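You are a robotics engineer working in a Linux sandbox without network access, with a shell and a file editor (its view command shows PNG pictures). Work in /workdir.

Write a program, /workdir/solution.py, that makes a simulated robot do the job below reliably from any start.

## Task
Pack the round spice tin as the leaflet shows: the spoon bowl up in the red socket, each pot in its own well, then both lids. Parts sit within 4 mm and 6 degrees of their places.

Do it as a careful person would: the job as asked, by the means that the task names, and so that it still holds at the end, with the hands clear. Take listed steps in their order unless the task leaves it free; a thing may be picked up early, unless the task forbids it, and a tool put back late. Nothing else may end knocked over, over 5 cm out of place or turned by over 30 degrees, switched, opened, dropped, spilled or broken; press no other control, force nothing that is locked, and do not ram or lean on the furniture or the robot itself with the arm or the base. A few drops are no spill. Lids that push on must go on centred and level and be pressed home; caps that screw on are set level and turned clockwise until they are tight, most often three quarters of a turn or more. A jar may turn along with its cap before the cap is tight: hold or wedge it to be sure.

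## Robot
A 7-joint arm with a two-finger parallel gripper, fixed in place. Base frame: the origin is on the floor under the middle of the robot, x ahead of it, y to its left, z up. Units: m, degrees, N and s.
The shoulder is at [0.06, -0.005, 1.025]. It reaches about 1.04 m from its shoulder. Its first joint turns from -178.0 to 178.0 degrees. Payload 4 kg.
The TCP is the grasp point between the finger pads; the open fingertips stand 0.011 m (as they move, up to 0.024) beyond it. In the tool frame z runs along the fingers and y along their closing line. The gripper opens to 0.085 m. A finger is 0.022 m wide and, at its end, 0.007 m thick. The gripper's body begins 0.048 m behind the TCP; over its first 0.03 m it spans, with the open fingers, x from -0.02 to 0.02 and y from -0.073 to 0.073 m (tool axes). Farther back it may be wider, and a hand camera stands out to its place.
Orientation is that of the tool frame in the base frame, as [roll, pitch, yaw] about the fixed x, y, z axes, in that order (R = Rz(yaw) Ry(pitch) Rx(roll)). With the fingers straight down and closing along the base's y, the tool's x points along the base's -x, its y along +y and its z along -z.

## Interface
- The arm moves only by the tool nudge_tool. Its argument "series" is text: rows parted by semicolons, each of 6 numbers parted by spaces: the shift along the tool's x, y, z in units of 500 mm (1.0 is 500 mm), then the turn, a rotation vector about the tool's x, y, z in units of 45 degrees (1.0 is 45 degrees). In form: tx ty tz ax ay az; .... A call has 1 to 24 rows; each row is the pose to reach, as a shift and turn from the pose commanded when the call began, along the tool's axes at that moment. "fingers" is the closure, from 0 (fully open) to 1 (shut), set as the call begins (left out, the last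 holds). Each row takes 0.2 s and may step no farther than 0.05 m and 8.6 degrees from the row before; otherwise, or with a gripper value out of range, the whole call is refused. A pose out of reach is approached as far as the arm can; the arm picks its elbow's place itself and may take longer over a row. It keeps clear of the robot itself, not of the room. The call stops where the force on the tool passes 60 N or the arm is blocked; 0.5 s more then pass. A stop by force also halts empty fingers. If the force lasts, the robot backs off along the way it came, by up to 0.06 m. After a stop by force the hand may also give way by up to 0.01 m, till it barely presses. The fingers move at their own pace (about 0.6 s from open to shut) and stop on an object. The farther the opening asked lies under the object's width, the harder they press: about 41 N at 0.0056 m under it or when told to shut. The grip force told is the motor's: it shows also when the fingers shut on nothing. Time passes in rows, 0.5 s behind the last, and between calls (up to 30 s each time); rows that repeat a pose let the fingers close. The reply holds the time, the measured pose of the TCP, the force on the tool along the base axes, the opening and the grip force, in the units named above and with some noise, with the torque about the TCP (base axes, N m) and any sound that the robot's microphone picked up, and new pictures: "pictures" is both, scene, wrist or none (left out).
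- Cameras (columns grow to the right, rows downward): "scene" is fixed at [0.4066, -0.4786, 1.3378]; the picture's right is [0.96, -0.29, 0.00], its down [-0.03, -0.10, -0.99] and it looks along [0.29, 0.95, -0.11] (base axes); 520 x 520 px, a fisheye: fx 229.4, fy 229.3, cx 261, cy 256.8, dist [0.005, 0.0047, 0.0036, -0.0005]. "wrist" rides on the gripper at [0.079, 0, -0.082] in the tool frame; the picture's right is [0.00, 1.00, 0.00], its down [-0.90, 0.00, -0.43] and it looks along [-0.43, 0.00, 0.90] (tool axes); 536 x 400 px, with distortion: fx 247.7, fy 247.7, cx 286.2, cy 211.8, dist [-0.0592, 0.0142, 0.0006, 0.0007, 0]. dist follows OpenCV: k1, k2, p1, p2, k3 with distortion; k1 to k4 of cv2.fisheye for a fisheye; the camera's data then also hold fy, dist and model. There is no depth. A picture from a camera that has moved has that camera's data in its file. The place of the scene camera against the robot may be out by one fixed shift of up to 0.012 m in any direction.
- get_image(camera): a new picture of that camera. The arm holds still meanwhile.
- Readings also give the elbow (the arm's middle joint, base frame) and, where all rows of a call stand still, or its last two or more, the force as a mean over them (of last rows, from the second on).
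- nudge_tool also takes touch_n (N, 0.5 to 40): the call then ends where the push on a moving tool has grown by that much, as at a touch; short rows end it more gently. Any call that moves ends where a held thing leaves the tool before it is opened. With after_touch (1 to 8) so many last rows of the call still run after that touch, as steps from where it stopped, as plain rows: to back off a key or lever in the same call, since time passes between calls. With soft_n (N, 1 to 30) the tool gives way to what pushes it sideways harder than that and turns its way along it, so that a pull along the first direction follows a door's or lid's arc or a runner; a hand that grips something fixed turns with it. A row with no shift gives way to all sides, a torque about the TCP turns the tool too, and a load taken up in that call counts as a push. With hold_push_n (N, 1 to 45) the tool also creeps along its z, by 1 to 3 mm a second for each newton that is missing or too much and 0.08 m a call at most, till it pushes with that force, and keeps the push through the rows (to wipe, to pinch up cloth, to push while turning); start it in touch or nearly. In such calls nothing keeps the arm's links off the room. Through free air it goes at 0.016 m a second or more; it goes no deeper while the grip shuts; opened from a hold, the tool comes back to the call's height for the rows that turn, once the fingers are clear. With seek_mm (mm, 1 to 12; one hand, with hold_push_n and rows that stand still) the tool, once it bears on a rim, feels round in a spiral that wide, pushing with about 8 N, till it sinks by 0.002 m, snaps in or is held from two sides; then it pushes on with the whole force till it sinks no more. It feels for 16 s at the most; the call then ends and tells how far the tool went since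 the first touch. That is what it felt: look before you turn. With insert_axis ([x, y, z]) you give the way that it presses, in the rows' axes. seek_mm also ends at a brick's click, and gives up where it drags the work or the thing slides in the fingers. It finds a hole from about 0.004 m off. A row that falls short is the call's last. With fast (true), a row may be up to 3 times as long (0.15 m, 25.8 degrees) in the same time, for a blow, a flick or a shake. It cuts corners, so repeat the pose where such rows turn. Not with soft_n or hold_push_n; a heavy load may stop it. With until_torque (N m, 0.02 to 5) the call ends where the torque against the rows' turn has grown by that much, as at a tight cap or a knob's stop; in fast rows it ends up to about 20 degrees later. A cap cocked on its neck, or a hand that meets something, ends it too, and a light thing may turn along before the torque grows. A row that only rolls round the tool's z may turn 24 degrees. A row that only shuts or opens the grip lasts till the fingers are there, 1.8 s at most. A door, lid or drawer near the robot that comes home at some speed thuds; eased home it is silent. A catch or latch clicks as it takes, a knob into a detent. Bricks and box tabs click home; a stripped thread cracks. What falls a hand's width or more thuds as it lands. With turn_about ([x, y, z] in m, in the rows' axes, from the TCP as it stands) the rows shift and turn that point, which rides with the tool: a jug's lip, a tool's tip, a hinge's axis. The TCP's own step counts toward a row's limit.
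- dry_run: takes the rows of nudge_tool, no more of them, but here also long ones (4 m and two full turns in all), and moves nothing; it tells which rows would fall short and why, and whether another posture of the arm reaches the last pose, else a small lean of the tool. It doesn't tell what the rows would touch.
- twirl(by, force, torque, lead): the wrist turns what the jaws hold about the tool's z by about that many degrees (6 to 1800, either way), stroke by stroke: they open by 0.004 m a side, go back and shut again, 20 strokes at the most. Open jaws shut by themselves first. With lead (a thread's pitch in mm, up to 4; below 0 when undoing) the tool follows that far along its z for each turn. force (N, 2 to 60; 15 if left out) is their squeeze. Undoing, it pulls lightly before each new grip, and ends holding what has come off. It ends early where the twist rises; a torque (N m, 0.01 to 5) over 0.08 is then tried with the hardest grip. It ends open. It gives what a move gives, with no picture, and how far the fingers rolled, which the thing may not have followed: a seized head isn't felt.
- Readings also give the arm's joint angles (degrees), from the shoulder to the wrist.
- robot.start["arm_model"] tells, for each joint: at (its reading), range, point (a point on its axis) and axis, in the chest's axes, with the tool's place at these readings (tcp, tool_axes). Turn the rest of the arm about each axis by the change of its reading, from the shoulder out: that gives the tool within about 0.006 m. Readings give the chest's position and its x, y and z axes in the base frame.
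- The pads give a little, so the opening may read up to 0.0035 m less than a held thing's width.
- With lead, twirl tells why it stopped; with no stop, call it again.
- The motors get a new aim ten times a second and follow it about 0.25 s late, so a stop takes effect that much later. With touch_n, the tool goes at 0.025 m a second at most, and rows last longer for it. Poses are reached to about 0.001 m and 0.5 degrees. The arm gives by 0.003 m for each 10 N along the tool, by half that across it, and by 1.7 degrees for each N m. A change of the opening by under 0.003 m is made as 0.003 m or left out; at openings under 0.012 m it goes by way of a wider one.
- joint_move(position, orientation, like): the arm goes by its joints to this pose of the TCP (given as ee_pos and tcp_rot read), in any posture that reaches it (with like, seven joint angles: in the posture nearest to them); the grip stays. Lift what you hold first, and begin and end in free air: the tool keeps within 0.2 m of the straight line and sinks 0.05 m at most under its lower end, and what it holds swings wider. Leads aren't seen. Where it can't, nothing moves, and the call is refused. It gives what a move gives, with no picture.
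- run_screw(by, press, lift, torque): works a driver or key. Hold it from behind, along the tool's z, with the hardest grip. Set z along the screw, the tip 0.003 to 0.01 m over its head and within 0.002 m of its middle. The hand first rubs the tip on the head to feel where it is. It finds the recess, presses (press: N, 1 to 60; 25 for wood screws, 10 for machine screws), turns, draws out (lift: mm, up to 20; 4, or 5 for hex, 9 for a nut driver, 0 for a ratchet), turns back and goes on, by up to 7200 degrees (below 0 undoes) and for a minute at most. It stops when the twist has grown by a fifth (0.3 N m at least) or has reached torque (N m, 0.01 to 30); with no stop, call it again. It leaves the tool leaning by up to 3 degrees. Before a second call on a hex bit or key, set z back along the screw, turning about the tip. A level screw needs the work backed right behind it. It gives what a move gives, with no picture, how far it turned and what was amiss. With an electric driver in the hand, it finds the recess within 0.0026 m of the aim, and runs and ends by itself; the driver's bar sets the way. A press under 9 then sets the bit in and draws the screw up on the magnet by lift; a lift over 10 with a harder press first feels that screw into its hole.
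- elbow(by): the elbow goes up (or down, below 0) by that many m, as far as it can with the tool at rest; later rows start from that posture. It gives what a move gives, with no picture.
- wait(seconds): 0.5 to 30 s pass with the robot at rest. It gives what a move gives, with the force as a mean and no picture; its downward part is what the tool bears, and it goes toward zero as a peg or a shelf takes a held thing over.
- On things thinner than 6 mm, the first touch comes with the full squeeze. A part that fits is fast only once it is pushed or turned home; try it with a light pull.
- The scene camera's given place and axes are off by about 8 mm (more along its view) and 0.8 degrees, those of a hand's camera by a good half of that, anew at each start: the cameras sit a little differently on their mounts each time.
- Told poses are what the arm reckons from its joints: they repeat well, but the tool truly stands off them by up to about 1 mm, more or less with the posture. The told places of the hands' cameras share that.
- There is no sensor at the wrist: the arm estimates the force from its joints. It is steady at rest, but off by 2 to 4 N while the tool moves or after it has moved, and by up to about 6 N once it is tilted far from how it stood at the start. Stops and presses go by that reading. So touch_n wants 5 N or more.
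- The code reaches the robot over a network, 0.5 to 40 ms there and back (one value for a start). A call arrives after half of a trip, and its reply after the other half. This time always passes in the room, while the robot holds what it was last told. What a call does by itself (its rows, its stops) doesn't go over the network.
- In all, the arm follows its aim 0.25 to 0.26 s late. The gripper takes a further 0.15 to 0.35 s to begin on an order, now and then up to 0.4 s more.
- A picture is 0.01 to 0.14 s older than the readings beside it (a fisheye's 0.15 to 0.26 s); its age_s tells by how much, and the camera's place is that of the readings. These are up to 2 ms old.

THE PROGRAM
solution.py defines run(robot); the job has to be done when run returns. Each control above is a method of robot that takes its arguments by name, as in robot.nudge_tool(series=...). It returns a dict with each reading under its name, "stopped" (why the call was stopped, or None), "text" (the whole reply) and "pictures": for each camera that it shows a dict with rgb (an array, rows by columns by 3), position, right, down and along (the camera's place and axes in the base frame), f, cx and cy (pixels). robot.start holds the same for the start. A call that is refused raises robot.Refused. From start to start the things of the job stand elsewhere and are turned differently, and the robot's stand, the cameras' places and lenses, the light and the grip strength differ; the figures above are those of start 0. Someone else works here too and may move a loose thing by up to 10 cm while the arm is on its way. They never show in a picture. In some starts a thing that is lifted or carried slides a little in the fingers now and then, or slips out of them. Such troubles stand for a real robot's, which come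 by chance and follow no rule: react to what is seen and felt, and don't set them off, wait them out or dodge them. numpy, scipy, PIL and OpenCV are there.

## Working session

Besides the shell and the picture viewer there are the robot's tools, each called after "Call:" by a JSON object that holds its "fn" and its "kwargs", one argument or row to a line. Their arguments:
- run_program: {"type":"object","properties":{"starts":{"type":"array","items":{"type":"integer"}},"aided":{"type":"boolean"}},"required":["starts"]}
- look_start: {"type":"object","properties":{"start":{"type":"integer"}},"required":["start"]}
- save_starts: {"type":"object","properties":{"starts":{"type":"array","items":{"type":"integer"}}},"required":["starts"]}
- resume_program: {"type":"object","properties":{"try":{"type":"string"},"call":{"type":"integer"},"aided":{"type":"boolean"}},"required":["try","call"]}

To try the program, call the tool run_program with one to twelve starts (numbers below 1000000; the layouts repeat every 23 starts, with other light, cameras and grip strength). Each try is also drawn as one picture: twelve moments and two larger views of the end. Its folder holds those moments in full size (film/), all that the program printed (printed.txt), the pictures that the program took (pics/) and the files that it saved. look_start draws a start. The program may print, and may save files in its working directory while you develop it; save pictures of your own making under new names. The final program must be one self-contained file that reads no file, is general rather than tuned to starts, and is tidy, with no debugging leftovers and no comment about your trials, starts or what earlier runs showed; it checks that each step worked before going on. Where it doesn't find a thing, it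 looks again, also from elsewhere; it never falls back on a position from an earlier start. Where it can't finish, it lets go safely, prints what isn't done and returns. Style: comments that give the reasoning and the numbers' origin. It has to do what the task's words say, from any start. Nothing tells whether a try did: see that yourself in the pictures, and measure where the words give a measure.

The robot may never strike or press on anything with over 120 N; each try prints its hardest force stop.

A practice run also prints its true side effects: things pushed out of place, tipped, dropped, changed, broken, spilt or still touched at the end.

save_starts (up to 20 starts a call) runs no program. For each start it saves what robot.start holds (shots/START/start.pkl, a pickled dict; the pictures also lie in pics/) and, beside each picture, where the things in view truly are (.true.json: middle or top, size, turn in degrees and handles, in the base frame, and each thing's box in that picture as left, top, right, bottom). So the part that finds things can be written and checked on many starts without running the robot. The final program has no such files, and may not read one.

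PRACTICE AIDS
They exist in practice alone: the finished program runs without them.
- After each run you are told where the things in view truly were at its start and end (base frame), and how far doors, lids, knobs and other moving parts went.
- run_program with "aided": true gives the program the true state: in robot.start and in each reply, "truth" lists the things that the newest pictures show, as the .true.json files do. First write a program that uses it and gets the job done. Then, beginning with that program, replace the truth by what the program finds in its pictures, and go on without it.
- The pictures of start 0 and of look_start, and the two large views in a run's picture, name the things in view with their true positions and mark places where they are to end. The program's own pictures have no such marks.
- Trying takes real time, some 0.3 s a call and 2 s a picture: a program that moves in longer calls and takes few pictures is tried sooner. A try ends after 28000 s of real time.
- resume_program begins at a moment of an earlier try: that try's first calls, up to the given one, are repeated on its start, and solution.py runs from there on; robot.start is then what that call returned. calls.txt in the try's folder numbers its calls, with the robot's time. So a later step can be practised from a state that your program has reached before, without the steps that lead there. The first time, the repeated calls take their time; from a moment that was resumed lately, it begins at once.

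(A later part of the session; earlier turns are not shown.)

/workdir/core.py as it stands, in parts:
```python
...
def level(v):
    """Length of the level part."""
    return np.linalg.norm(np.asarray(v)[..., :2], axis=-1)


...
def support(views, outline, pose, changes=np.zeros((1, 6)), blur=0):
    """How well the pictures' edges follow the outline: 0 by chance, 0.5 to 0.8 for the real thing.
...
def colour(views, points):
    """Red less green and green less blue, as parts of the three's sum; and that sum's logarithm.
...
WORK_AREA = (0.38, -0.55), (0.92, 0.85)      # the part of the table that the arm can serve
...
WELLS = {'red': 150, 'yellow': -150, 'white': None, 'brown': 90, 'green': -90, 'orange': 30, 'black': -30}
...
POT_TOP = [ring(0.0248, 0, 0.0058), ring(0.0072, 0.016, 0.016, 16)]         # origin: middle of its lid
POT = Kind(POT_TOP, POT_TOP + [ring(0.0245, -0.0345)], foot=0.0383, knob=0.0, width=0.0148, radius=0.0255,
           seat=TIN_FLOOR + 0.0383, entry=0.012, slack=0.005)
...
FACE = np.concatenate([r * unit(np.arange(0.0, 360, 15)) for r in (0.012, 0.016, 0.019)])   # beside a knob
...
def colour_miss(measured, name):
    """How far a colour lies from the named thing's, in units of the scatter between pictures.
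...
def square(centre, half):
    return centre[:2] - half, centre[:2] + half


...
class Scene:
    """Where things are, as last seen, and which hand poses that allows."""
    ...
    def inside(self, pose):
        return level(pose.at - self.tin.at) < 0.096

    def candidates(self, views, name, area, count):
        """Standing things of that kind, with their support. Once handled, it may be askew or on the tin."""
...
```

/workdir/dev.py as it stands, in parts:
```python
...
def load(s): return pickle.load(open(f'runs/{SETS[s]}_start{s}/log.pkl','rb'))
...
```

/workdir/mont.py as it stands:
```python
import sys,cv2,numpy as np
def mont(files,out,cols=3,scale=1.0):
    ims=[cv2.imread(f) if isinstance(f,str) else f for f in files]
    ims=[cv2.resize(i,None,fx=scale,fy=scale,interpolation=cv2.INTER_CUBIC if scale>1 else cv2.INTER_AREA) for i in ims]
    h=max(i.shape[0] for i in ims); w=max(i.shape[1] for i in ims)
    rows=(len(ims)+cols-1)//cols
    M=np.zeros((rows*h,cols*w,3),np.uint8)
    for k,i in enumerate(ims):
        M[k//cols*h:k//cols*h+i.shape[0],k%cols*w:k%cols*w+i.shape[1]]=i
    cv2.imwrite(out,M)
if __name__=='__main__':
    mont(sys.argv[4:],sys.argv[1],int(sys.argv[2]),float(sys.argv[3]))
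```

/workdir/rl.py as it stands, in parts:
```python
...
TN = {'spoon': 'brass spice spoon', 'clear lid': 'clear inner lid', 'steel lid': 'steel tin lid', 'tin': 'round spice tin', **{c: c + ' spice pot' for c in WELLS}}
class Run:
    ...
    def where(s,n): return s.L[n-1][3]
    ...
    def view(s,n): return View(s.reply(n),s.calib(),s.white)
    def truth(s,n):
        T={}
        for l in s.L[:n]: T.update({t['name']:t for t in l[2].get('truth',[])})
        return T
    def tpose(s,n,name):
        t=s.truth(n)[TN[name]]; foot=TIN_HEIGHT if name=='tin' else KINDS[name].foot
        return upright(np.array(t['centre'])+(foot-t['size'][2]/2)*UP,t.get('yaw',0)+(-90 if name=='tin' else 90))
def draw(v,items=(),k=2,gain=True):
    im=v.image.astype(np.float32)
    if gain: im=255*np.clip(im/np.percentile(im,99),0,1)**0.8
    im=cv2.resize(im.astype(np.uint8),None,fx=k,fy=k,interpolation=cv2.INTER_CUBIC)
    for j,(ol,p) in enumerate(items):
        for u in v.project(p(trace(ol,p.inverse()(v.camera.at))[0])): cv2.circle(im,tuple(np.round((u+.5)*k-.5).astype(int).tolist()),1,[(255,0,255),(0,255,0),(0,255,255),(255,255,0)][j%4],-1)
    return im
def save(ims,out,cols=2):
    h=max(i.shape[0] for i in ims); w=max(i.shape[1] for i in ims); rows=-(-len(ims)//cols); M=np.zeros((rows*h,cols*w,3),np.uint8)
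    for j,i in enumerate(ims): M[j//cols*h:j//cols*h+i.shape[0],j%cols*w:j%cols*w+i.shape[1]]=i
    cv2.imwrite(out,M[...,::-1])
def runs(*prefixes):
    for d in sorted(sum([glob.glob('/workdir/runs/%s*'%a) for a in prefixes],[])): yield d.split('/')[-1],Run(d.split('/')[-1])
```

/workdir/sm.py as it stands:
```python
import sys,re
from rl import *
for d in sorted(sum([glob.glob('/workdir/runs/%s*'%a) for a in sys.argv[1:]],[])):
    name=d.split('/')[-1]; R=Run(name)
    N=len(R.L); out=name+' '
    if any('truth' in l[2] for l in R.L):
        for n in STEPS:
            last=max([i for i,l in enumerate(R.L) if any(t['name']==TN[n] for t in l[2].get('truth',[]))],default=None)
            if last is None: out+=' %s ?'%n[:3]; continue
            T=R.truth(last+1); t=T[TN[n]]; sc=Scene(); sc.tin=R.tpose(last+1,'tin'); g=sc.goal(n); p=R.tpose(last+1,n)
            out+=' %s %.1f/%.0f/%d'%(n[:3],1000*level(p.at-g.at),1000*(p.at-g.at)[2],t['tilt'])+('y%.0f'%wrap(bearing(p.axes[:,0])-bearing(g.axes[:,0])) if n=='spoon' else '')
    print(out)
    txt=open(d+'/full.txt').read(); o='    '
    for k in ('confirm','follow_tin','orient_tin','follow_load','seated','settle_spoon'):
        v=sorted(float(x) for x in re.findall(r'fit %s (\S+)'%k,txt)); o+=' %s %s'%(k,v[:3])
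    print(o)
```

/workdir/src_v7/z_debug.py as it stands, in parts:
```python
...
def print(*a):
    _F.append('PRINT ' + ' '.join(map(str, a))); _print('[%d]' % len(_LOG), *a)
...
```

```bash
cd /workdir; python sm.py 038; sed -n '/^58 /,/^67 /p' runs/038_start79/full.txt | cut -c1-160; cat > t61.py <<'EOF'
from rl import *
R=Run('038_start79'); ims=[draw(R.view(n),[(POT.outline,R.tpose(n,'white'))] if n==62 else [],1) for n in (60,62)]
R=Run('038_start94'); ns=[n for n in R.pics if n>20]; print([(n,R.where(n)) for n in ns[:12]]); ims+=[draw(R.view(n),[],1) for n in [k for k in ns if 'pick>locate' in R.where(k)][:3]]
save(ims,'v/a.png',3)
EOF
python t61.py;  sed -n '/^19 /,/^37 /p' runs/038_start94/full.txt | cut -c1-160
```

```text
038_start77  spo 1.0/0/0y0 red 0.5/-0/0 yel 1.0/-0/0 whi 1.0/-0/0 bro 1.4/-0/0 gre 1.0/-0/0 ora 0.5/-0/0 bla 1.5/-0/0 cle 1.0/-0/0 ste 1.0/0/0
     confirm [0.33, 0.61, 0.63] follow_tin [0.62, 0.65, 0.68] orient_tin [0.42, 0.43, 0.45] follow_load [0.07, 0.27, 0.3] seated [0.41, 0.42, 0.43] settle_spoon []
038_start78  spo 1.0/0/0y0 red 0.5/-0/0 yel 1.0/-0/0 whi 1.0/-0/0 bro 1.0/-0/0 gre 1.4/-0/0 ora 0.5/-0/0 bla 0.5/-0/0 cle 0.0/-0/0 ste 1.0/0/0
     confirm [0.42, 0.64, 0.64] follow_tin [0.66, 0.66, 0.66] orient_tin [0.47, 0.47, 0.47] follow_load [0.33, 0.37, 0.4] seated [0.48, 0.49, 0.49] settle_spoon []
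038_start79  spo 1.0/0/0y0 red 1.0/-0/0 yel 0.5/-0/0 whi 171.8/-4/0 bro 301.2/-4/0 gre 119.6/-4/0 ora 262.9/-4/0 bla 130.7/-4/0 cle 422.9/-64/0 ste 350.5/-78/0
     confirm [0.22, 0.22, 0.22] follow_tin [0.6, 0.73, 0.76] orient_tin [0.47, 0.48, 0.51] follow_load [0.38, 0.43, 0.44] seated [0.54, 0.55, 0.58] settle_spoon []
038_start80  spo 1.0/0/0y0 red 1.0/-0/0 yel 0.5/-0/0 whi 1.4/-0/0 bro 1.0/-0/0 gre 0.0/-0/0 ora 0.5/-0/0 bla 1.3/-0/0 cle 1.0/-0/0 ste 0.0/0/0
     confirm [0.41, 0.56, 0.61] follow_tin [0.63, 0.68, 0.7] orient_tin [0.5, 0.51, 0.51] follow_load [0.36, 0.37, 0.39] seated [0.33, 0.35, 0.37] settle_spoon []
038_start81  spo 1.0/0/0y0 red 0.5/-0/0 yel 0.5/-0/0 whi 1.0/-0/0 bro 0.0/-0/0 gre 0.0/-0/0 ora 0.5/-0/0 bla 1.3/-0/0 cle 1.0/-0/0 ste 1.0/0/0
     confirm [0.39, 0.59, 0.63] follow_tin [0.64, 0.66, 0.68] orient_tin [0.46, 0.47, 0.49] follow_load [0.35, 0.36, 0.37] seated [0.42, 0.42, 0.45] settle_spoon []
038_start82  spo 1.0/0/2y-1 red 1.7/-0/0 yel 1.0/-0/0 whi 0.0/-0/0 bro 1.4/-0/0 gre 1.4/-0/0 ora 1.0/-0/0 bla 0.5/-0/0 cle 1.4/-0/0 ste 1.0/0/0
     confirm [0.38, 0.57, 0.59] follow_tin [0.55, 0.6, 0.63] orient_tin [0.41, 0.41, 0.45] follow_load [0.31, 0.35, 0.35] seated [0.37, 0.39, 0.4] settle_spoon []
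038_start91  spo 1.2/0/0y0 red 0.6/-0/0 yel 0.8/-0/0 whi 1.0/-0/0 bro 0.9/-0/0 gre 0.1/-0/0 ora 0.8/-0/0 bla 0.8/-0/0 cle 1.4/-0/0 ste 2.2/0/0
     confirm [0.39, 0.61, 0.61] follow_tin [0.62, 0.67, 0.71] orient_tin [0.46, 0.46, 0.47] follow_load [0.36, 0.37, 0.41] seated [0.4, 0.41, 0.42] settle_spoon []
038_start94  spo 84.0/-9/140y-79 red 177.9/-4/0 yel 152.4/-4/0 whi 174.6/-4/0 bro 182.5/-4/0 gre 197.4/-4/0 ora 180.0/-4/0 bla 163.6/-4/0 cle 361.0/-64/0 ste 345.0/-78/0
     confirm [0.4] follow_tin [0.79, 0.8, 0.81] orient_tin [0.47, 0.49, 0.5] follow_load [] seated [] settle_spoon []
038_start95  spo 1.1/0/3y0 red 0.5/-0/0 yel 1.1/-0/0 whi 0.0/-0/0 bro 0.2/-0/0 gre 1.2/-0/0 ora 1.2/-0/0 bla 0.9/-0/0 cle 1.0/-0/0 ste 0.0/0/0
     confirm [0.37, 0.55, 0.57] follow_tin [0.6, 0.62, 0.63] orient_tin [0.4, 0.41, 0.45] follow_load [0.34, 0.35, 0.36] seated [0.39, 0.39, 0.4] settle_spoon []
038_start96  spo 1.4/0/2y1 red 0.5/-0/0 yel 1.0/-0/0 whi 1.4/-0/0 bro 0.0/-0/0 gre 1.0/-0/0 ora 1.3/-0/0 bla 1.3/-0/0 cle 0.0/-0/0 ste 0.0/0/0
     confirm [0.41, 0.65, 0.65] follow_tin [0.66, 0.68, 0.72] orient_tin [0.52, 0.52, 0.53] follow_load [0.35, 0.39, 0.4] seated [0.45, 0.46, 0.47] settle_spoon []
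038_start97  spo 1.0/0/0y-1 red 0.5/-0/0 yel 1.0/-0/0 whi 1.4/-0/0 bro 1.0/-0/0 gre 0.0/-0/0 ora 0.5/-0/0 bla 1.3/-0/0 cle 1.0/-0/0 ste 0.0/0/0
     confirm [0.28, 0.56, 0.57] follow_tin [0.63, 0.65, 0.69] orient_tin [0.45, 0.46, 0.46] follow_load [0.33, 0.34, 0.34] seated [0.38, 0.39, 0.39] settle_spoon []
038_start98  spo 1.0/0/0y0 red 1.0/-0/0 yel 1.0/-0/0 whi 1.0/-0/0 bro 1.0/-0/0 gre 0.0/-0/0 ora 0.5/-0/0 bla 1.3/-0/0 cle 1.0/-0/0 ste 1.0/0/0
     confirm [0.4, 0.55, 0.55] follow_tin [0.62, 0.65, 0.71] orient_tin [0.45, 0.46, 0.46] follow_load [0.32, 0.32, 0.33] seated [0.29, 0.34, 0.35] settle_spoon []
58 place>let_go>lift>move t140.8 [0.6215, 0.0545, 0.9212] gap21.6 F[1.5, -0.7, -1.0]   
59 check>locate_tin>look_down>move t142.5 [0.5123, 0.0204, 0.9467] gap85.2 F[2.1, -0.6, -1.9]   PIC
      fit orient_tin 0.53 [ 0.2 -0.  -0.5] [0.  0.  0.1]
   orient_tin True [0.5 0.1 0. ] tilt 0/0 yaw -90.0/-90.0
      fit seated 0.55 [-2.3  1.2  0. ] [0. 0. 0.]
   seated red True
      fit seated 0.58 [-1.2 -0.7  0. ] [0. 0. 0.]
   seated yellow True
60 pick>locate>look_down>move t146.3 [0.7733, -0.2351, 0.9681] gap85.2 F[2.4, 1.6, -1.0]   PIC
   find white True [ 290.7 -471.     3.1] tilt 0/0
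   plan_grasp white lean 45 twist 0 gap 0.037
61 pick>move t149.3 [0.9242, -0.2892, 0.9632] gap36.4 F[0.9, 1.1, -2.1]   
62 pick>move t150.8 [0.9246, -0.2887, 0.8883] gap36.4 F[0.7, 0.5, -1.5]   PIC
      fit confirm 0.23 [0.3 0.1 0.2] [0. 0. 0.]
   confirm white False [ 290.7 -471.     3.1] tilt 0/0
PRINT white: it was not where it had been seen
63 recover>lift>move t152.0 [0.9244, -0.2893, 0.9216] gap36.4 F[1.0, 0.4, -2.4]   
64 pick>locate>look_down>move t154.3 [0.7701, -0.238, 0.9722] gap85.2 F[2.0, 0.9, -0.7]   PIC
   find white True [ 290.5 -471.1    3.7] tilt 0/0
   plan_grasp white lean 45 twist 0 gap 0.037
65 pick>move t157.3 [0.9247, -0.2888, 0.9614] gap36.8 F[0.9, -0.1, -2.2]   
66 pick>move t158.9 [0.9237, -0.289, 0.8887] gap36.8 F[1.3, -1.0, -1.8]   PIC
      fit confirm 0.23 [0.2 0.5 0.6] [0. 0. 0.]
   confirm white False [ 290.5 -471.1    3.7] tilt 0/0
PRINT white: it was not where it had been seen
67 recover>lift>move t160.1 [0.924, -0.2894, 0.9219] gap36.8 F[1.8, 0.4, -2.2]   
[(22, 'settle_spoon>locate_tin>look_down>move'), (23, 'settle_spoon>move'), (25, 'locate>look_down>move'), (26, 'pick>locate>look_down>move'), (27, 'pick>locate>move'), (29, 'pick>locate>move'), (30, 'pick>locate>move'), (31, 'pick>locate>move'), (32, 'pick>locate>move'), (33, 'pick>locate>move'), (34, 'pick>locate>move'), (35, 'pick>locate>move')]
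19 pick>lift>move t58.5 [0.6278, 0.0201, 0.9574] gap14.9 F[-1.4, 1.3, -1.1]   
20 place>line_up>move t63.6 [0.6006, 0.1826, 0.9571] gap0.0 F[-0.2, -1.5, 0.5] stopped in row 22: the held thing left the tool; the commanded pose is now the me
PRINT spoon: it slipped out of the fingers
21 recover>fingers t65.5 [0.6007, 0.1825, 0.9571] gap22.8 F[-0.2, -1.2, 0.5]   
22 settle_spoon>locate_tin>look_down>move t70.3 [0.4785, 0.1728, 0.9467] gap85.2 F[-3.0, 0.6, 0.0]   PIC
      fit orient_tin 0.50 [ 0.1  0.2 -0. ] [ 0.   0.  -0.1]
   orient_tin True [ 0.  -0.2 -0.1] tilt 0/0 yaw 86.3/86.0
23 settle_spoon>move t75.4 [0.6, 0.1907, 0.9224] gap85.2 F[-1.1, 1.7, -0.6]   PIC
      fit follow_tin 0.82 [0.2 0.4 0.3] [0. 0. 0.]
   follow_tin True [ 0.2  0.2 -0.1] tilt 0/0
   settle_spoon False x 83.6 y -6.9 tilt 140 yaw -79
24 locate>look_down>move t80.5 [0.4865, -0.095, 0.9396] gap85.2 F[-2.8, 0.4, 1.2]   
25 locate>look_down>move t82.0 [0.4714, -0.133, 0.9428] gap85.2 F[-1.1, 1.7, -0.9]   PIC
   find steel lid True [-0.  -0.1  0. ] tilt 0/0
26 pick>locate>look_down>move t84.7 [0.5511, 0.1444, 0.9802] gap85.2 F[-2.0, -0.2, 0.8]   PIC
27 pick>locate>move t89.2 [0.5906, 0.1328, 0.9463] gap85.2 F[-0.6, -0.4, 0.4]   PIC
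28 pick>locate>move t94.3 [0.5826, 0.1605, 0.9461] gap85.2 F[1.8, 0.9, 0.8]   
29 pick>locate>move t97.6 [0.578, 0.1751, 0.9452] gap85.2 F[-2.6, 0.3, -1.2]   PIC
   find_fallen spoon None
   find spoon False [-86.3 -17.6   8.8] tilt 0/140
30 pick>locate>move t106.0 [0.5196, -0.1506, 1.1389] gap85.2 F[-1.3, 1.1, -0.8]   PIC
31 pick>locate>move t108.3 [0.5205, 0.12, 1.14] gap85.2 F[-1.9, 1.0, -0.4]   PIC
32 pick>locate>move t110.9 [0.5201, 0.4201, 1.1399] gap85.2 F[-2.7, -0.2, 0.6]   PIC
   find_fallen spoon None
   find spoon False [-86.3 -17.6   8.8] tilt 0/140
33 pick>locate>move t113.6 [0.5404, 0.4701, 1.0701] gap85.2 F[-0.9, 0.3, 0.3]   PIC
34 pick>locate>move t115.8 [0.5402, 0.2598, 1.0693] gap85.2 F[-2.1, 1.2, -1.0]   PIC
35 pick>locate>move t118.0 [0.5408, 0.0196, 1.0698] gap85.2 F[-1.3, 1.2, 0.2]   PIC
36 pick>locate>move t120.3 [0.5404, -0.2399, 1.0698] gap85.2 F[-2.5, -0.2, 0.1]   PIC
   find_fallen spoon None
   find spoon False [-86.3 -17.6   8.8] tilt 0/140
PRINT spoon: it was not found
37 settle_spoon>locate_tin>look_down>move t124.9 [0.4788, 0.1737, 0.9456] gap85.2 F[-2.9, -1.1, 1.3]   PIC
```

View /workdir/v/a.png

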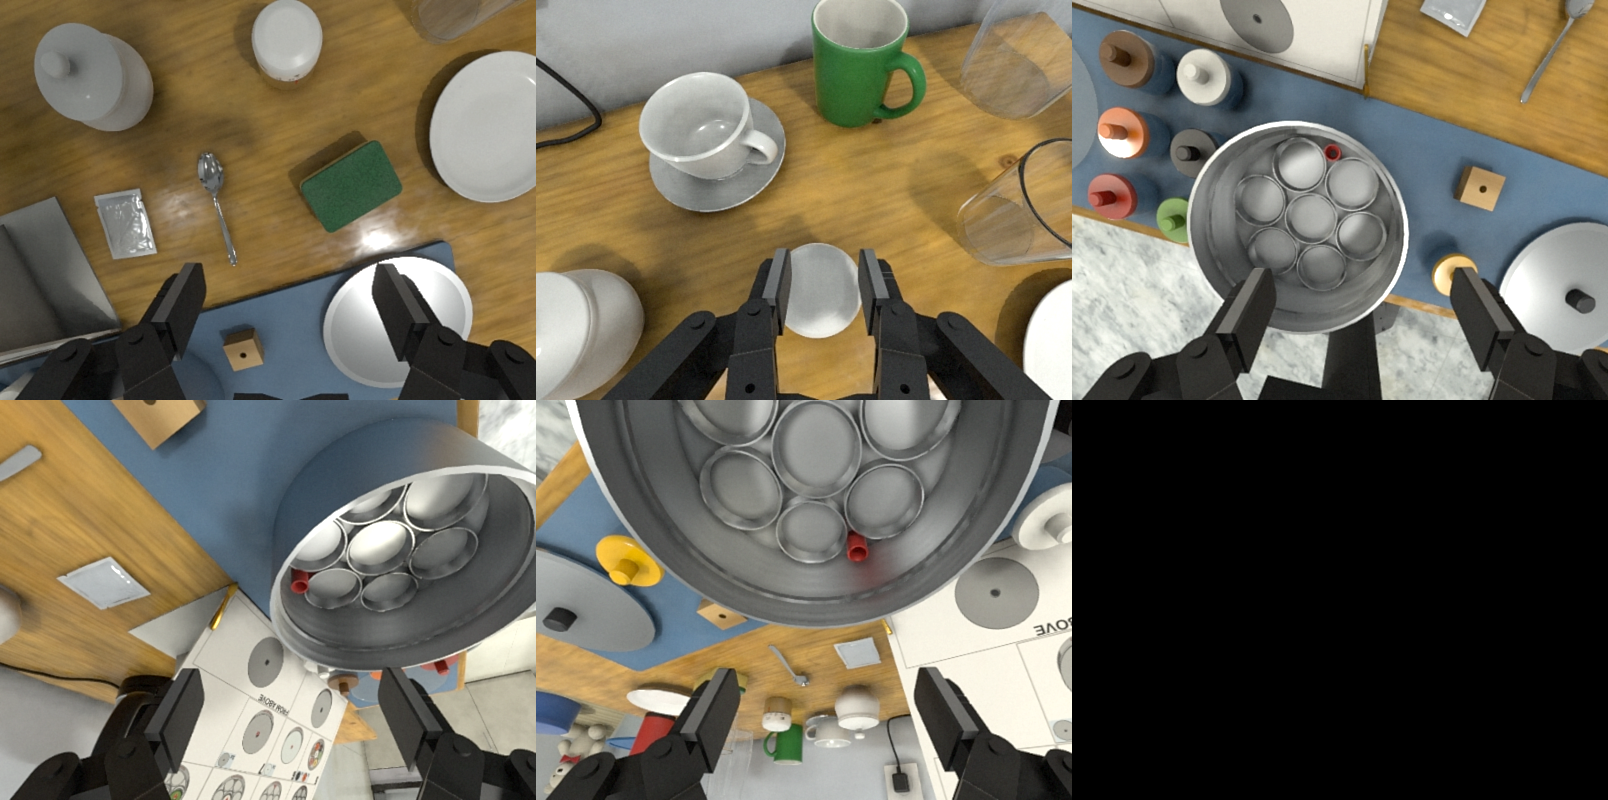

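```bash
cd /workdir && cat > t70.py <<'EOF'
from rl import *
import sys,pickle
out=[]
for k,(nm,R) in enumerate(runs('026','029','035','038')):
    if k%2!=int(sys.argv[1]): continue
    T={}
    for l in R.L[:16][::-1]: T.update({t['name']:t for t in l[2].get('truth',[])})
    sc=Scene(); sc.tin=R.tpose(R.pics[10],'tin')
    sets=[('survey',R.pics[2],[R.view(n) for n in R.pics[:3]],WORK_AREA)]
    for n in R.pics:
        if R.where(n).endswith('pick>locate>look_down>move') and not R.where(n+1).endswith('locate>move'):
            v=R.view(n); c=v.camera.at; sets.append(('down',n,[v],square(c,0.13)))
    for kind,n,vs,area in sets[:9]:
        Tn=R.truth(n); Tn={**T,**Tn}
        f=sc.candidates(vs,'red',area,14); f=[x for i,x in enumerate(f) if all(level(x[0].at-g[0].at)>0.03 for g in f[:i])]
        for p,s in f:
            if sc.inside(p): continue
            d,c=min((level(p.at-Tn[TN[c]]['centre']),c) for c in WELLS if TN[c] in Tn)
            sh=colour(vs,p(FACE)); cm,cc=min((colour_miss(sh,q),q) for q in WELLS)
            out.append((nm,kind,n,c if d<0.012 else None,s,float(support(vs,POT_TOP[1:],p)[0]),cm,cc,p.at,level(p.at-vs[0].camera.at)))
pickle.dump(out,open('/tmp/k%s.pkl'%sys.argv[1],'wb'))
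EOF
(OMP_NUM_THREADS=1 python t70.py 0 & OMP_NUM_THREADS=1 python t70.py 1; wait); cat > t71.py <<'EOF'
import pickle,numpy as np
np.set_printoptions(precision=2,suppress=True,linewidth=200)
O=sum([pickle.load(open('/tmp/k%d.pkl'%i,'rb')) for i in (0,1)],[])
for kind in ('survey','down'):
    for c in ('red','yellow','white','brown','green','orange','black'):
        r=[o for o in O if o[1]==kind and o[3]==c and (kind=='survey' or o[9]<0.03)]
        print(kind,c,len(r),'score',np.sort([o[4] for o in r])[:4],'knob',np.sort([o[5] for o in r])[:5],'med %.2f'%np.median([o[5] for o in r]),'miss',np.sort([o[6] for o in r])[-3:])
    F=sorted([o for o in O if o[1]==kind and o[3] is None],key=lambda o:o[6]+10*max(0.57-o[4],0))
    print(len(F))
    for o in F[:14]: print('   ',o[0],o[2],'s %.2f k %.2f miss %.1f'%o[4:7],o[7],o[8])
print([(o[3],round(o[4],2),round(o[5],2),round(o[6],1),o[7]) for o in O if o[0]=='038_start79' and o[1]=='survey'])
EOF
python t71.py
```

```text
survey red 44 score [0.5  0.52 0.53 0.53] knob [0.28 0.29 0.3  0.31 0.31] med 0.36 miss [0.67 0.86 0.87]
survey yellow 44 score [0.54 0.55 0.6  0.61] knob [0.21 0.22 0.22 0.23 0.23] med 0.32 miss [1.18 1.44 1.56]
survey white 44 score [0.65 0.67 0.68 0.69] knob [0.26 0.29 0.3  0.32 0.34] med 0.41 miss [0.9  0.95 1.11]
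survey brown 44 score [0.39 0.4  0.4  0.41] knob [0.25 0.26 0.26 0.26 0.27] med 0.36 miss [0.77 0.8  0.9 ]
survey green 44 score [0.41 0.43 0.45 0.45] knob [0.21 0.23 0.23 0.24 0.24] med 0.33 miss [0.71 1.   1.04]
survey orange 44 score [0.64 0.64 0.65 0.65] knob [0.27 0.29 0.29 0.34 0.34] med 0.40 miss [1.02 1.12 1.27]
survey black 41 score [0.28 0.28 0.3  0.3 ] knob [0.21 0.22 0.22 0.24 0.24] med 0.30 miss [1.04 1.1  1.19]
70
    038_start94 4 s 0.57 k 0.21 miss 0.3 white [ 0.92 -0.13  0.82]
    029_start46 4 s 0.61 k 0.11 miss 0.3 white [ 0.92 -0.18  0.83]
    038_start79 4 s 0.64 k 0.08 miss 0.6 white [ 0.92 -0.28  0.83]
    026_start32 4 s 0.60 k 0.19 miss 0.7 white [ 0.92 -0.13  0.83]
    026_start33 4 s 0.59 k 0.12 miss 0.7 white [ 0.92 -0.28  0.83]
    035_start62 4 s 0.53 k 0.08 miss 0.6 white [ 0.92 -0.08  0.82]
    026_start36 4 s 0.51 k 0.12 miss 0.6 white [ 0.92 -0.08  0.83]
    038_start79 4 s 0.44 k 0.00 miss 0.5 white [ 0.92 -0.1   0.83]
    029_start39 4 s 0.43 k 0.00 miss 0.9 white [0.93 0.09 0.82]
    026_start32 4 s 0.40 k -0.01 miss 0.8 white [0.92 0.04 0.83]
    026_start29 4 s 0.30 k 0.37 miss 0.4 white [0.51 0.84 0.82]
    038_start98 4 s 0.29 k 0.14 miss 0.3 white [0.52 0.84 0.82]
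    038_start98 4 s 0.31 k 0.00 miss 0.6 white [0.92 0.61 0.82]
    026_start34 4 s 0.29 k -0.08 miss 0.5 white [0.91 0.38 0.82]
down red 42 score [0.57 0.58 0.59 0.61] knob [0.3  0.3  0.3  0.33 0.35] med 0.40 miss [1.18 1.34 1.44]
down yellow 42 score [0.68 0.68 0.69 0.69] knob [0.12 0.12 0.27 0.28 0.29] med 0.46 miss [1.05 1.07 1.17]
down white 40 score [0.76 0.77 0.78 0.78] knob [0.33 0.43 0.48 0.52 0.52] med 0.62 miss [1.1  1.31 1.46]
down brown 41 score [0.55 0.55 0.55 0.55] knob [0.18 0.19 0.2  0.2  0.22] med 0.32 miss [0.78 0.8  1.  ]
down green 43 score [0.6  0.62 0.62 0.63] knob [0.17 0.22 0.22 0.26 0.27] med 0.44 miss [0.79 0.81 0.88]
down orange 35 score [0.7  0.71 0.71 0.72] knob [0.38 0.39 0.4  0.42 0.42] med 0.49 miss [0.81 0.82 0.9 ]
down black 34 score [0.42 0.51 0.52 0.53] knob [0.08 0.15 0.19 0.2  0.22] med 0.32 miss [0.89 0.92 1.15]
260
    026_start36 106 s 0.83 k 0.00 miss 1.5 white [0.7  0.53 0.83]
    035_start65 128 s 0.41 k 0.00 miss 0.5 white [0.74 0.46 0.82]
    035_start62 124 s 0.41 k 0.00 miss 0.5 white [0.69 0.46 0.83]
    026_start36 121 s 0.39 k 0.00 miss 0.6 white [0.69 0.46 0.82]
    029_start38 122 s 0.37 k 0.00 miss 0.6 white [0.74 0.31 0.82]
    035_start66 121 s 0.35 k 0.00 miss 0.5 white [0.74 0.26 0.83]
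    029_start39 79 s 0.43 k 0.05 miss 1.7 white [0.7  0.53 0.83]
    035_start64 46 s 0.53 k 0.00 miss 2.7 brown [ 0.68 -0.11  0.83]
    029_start41 45 s 0.51 k 0.00 miss 2.6 brown [ 0.68 -0.12  0.83]
    035_start60 60 s 0.34 k -0.00 miss 0.8 white [0.76 0.23 0.81]
    029_start41 124 s 0.32 k 0.00 miss 0.7 white [0.74 0.26 0.83]
    026_start31 76 s 0.31 k 0.01 miss 0.7 white [0.83 0.44 0.83]
    026_start37 94 s 0.31 k 0.18 miss 0.8 white [0.47 0.22 0.82]
    038_start91 60 s 0.28 k -0.02 miss 0.5 brown [0.73 0.03 0.82]
[('white', 0.74, 0.34, 1.1, 'white'), ('orange', 0.7, 0.4, 0.8, 'orange'), (None, 0.64, 0.08, 0.6, 'white'), ('yellow', 0.63, 0.26, 0.8, 'yellow'), ('red', 0.62, 0.38, 0.9, 'red'), ('green', 0.6, 0.35, 0.3, 'green'), ('brown', 0.54, 0.41, 0.8, 'brown'), (None, 0.44, 0.0, 0.5, 'white'), ('black', 0.43, 0.31, 0.5, 'black'), (None, 0.29, 0.12, 1.6, 'white')]
```

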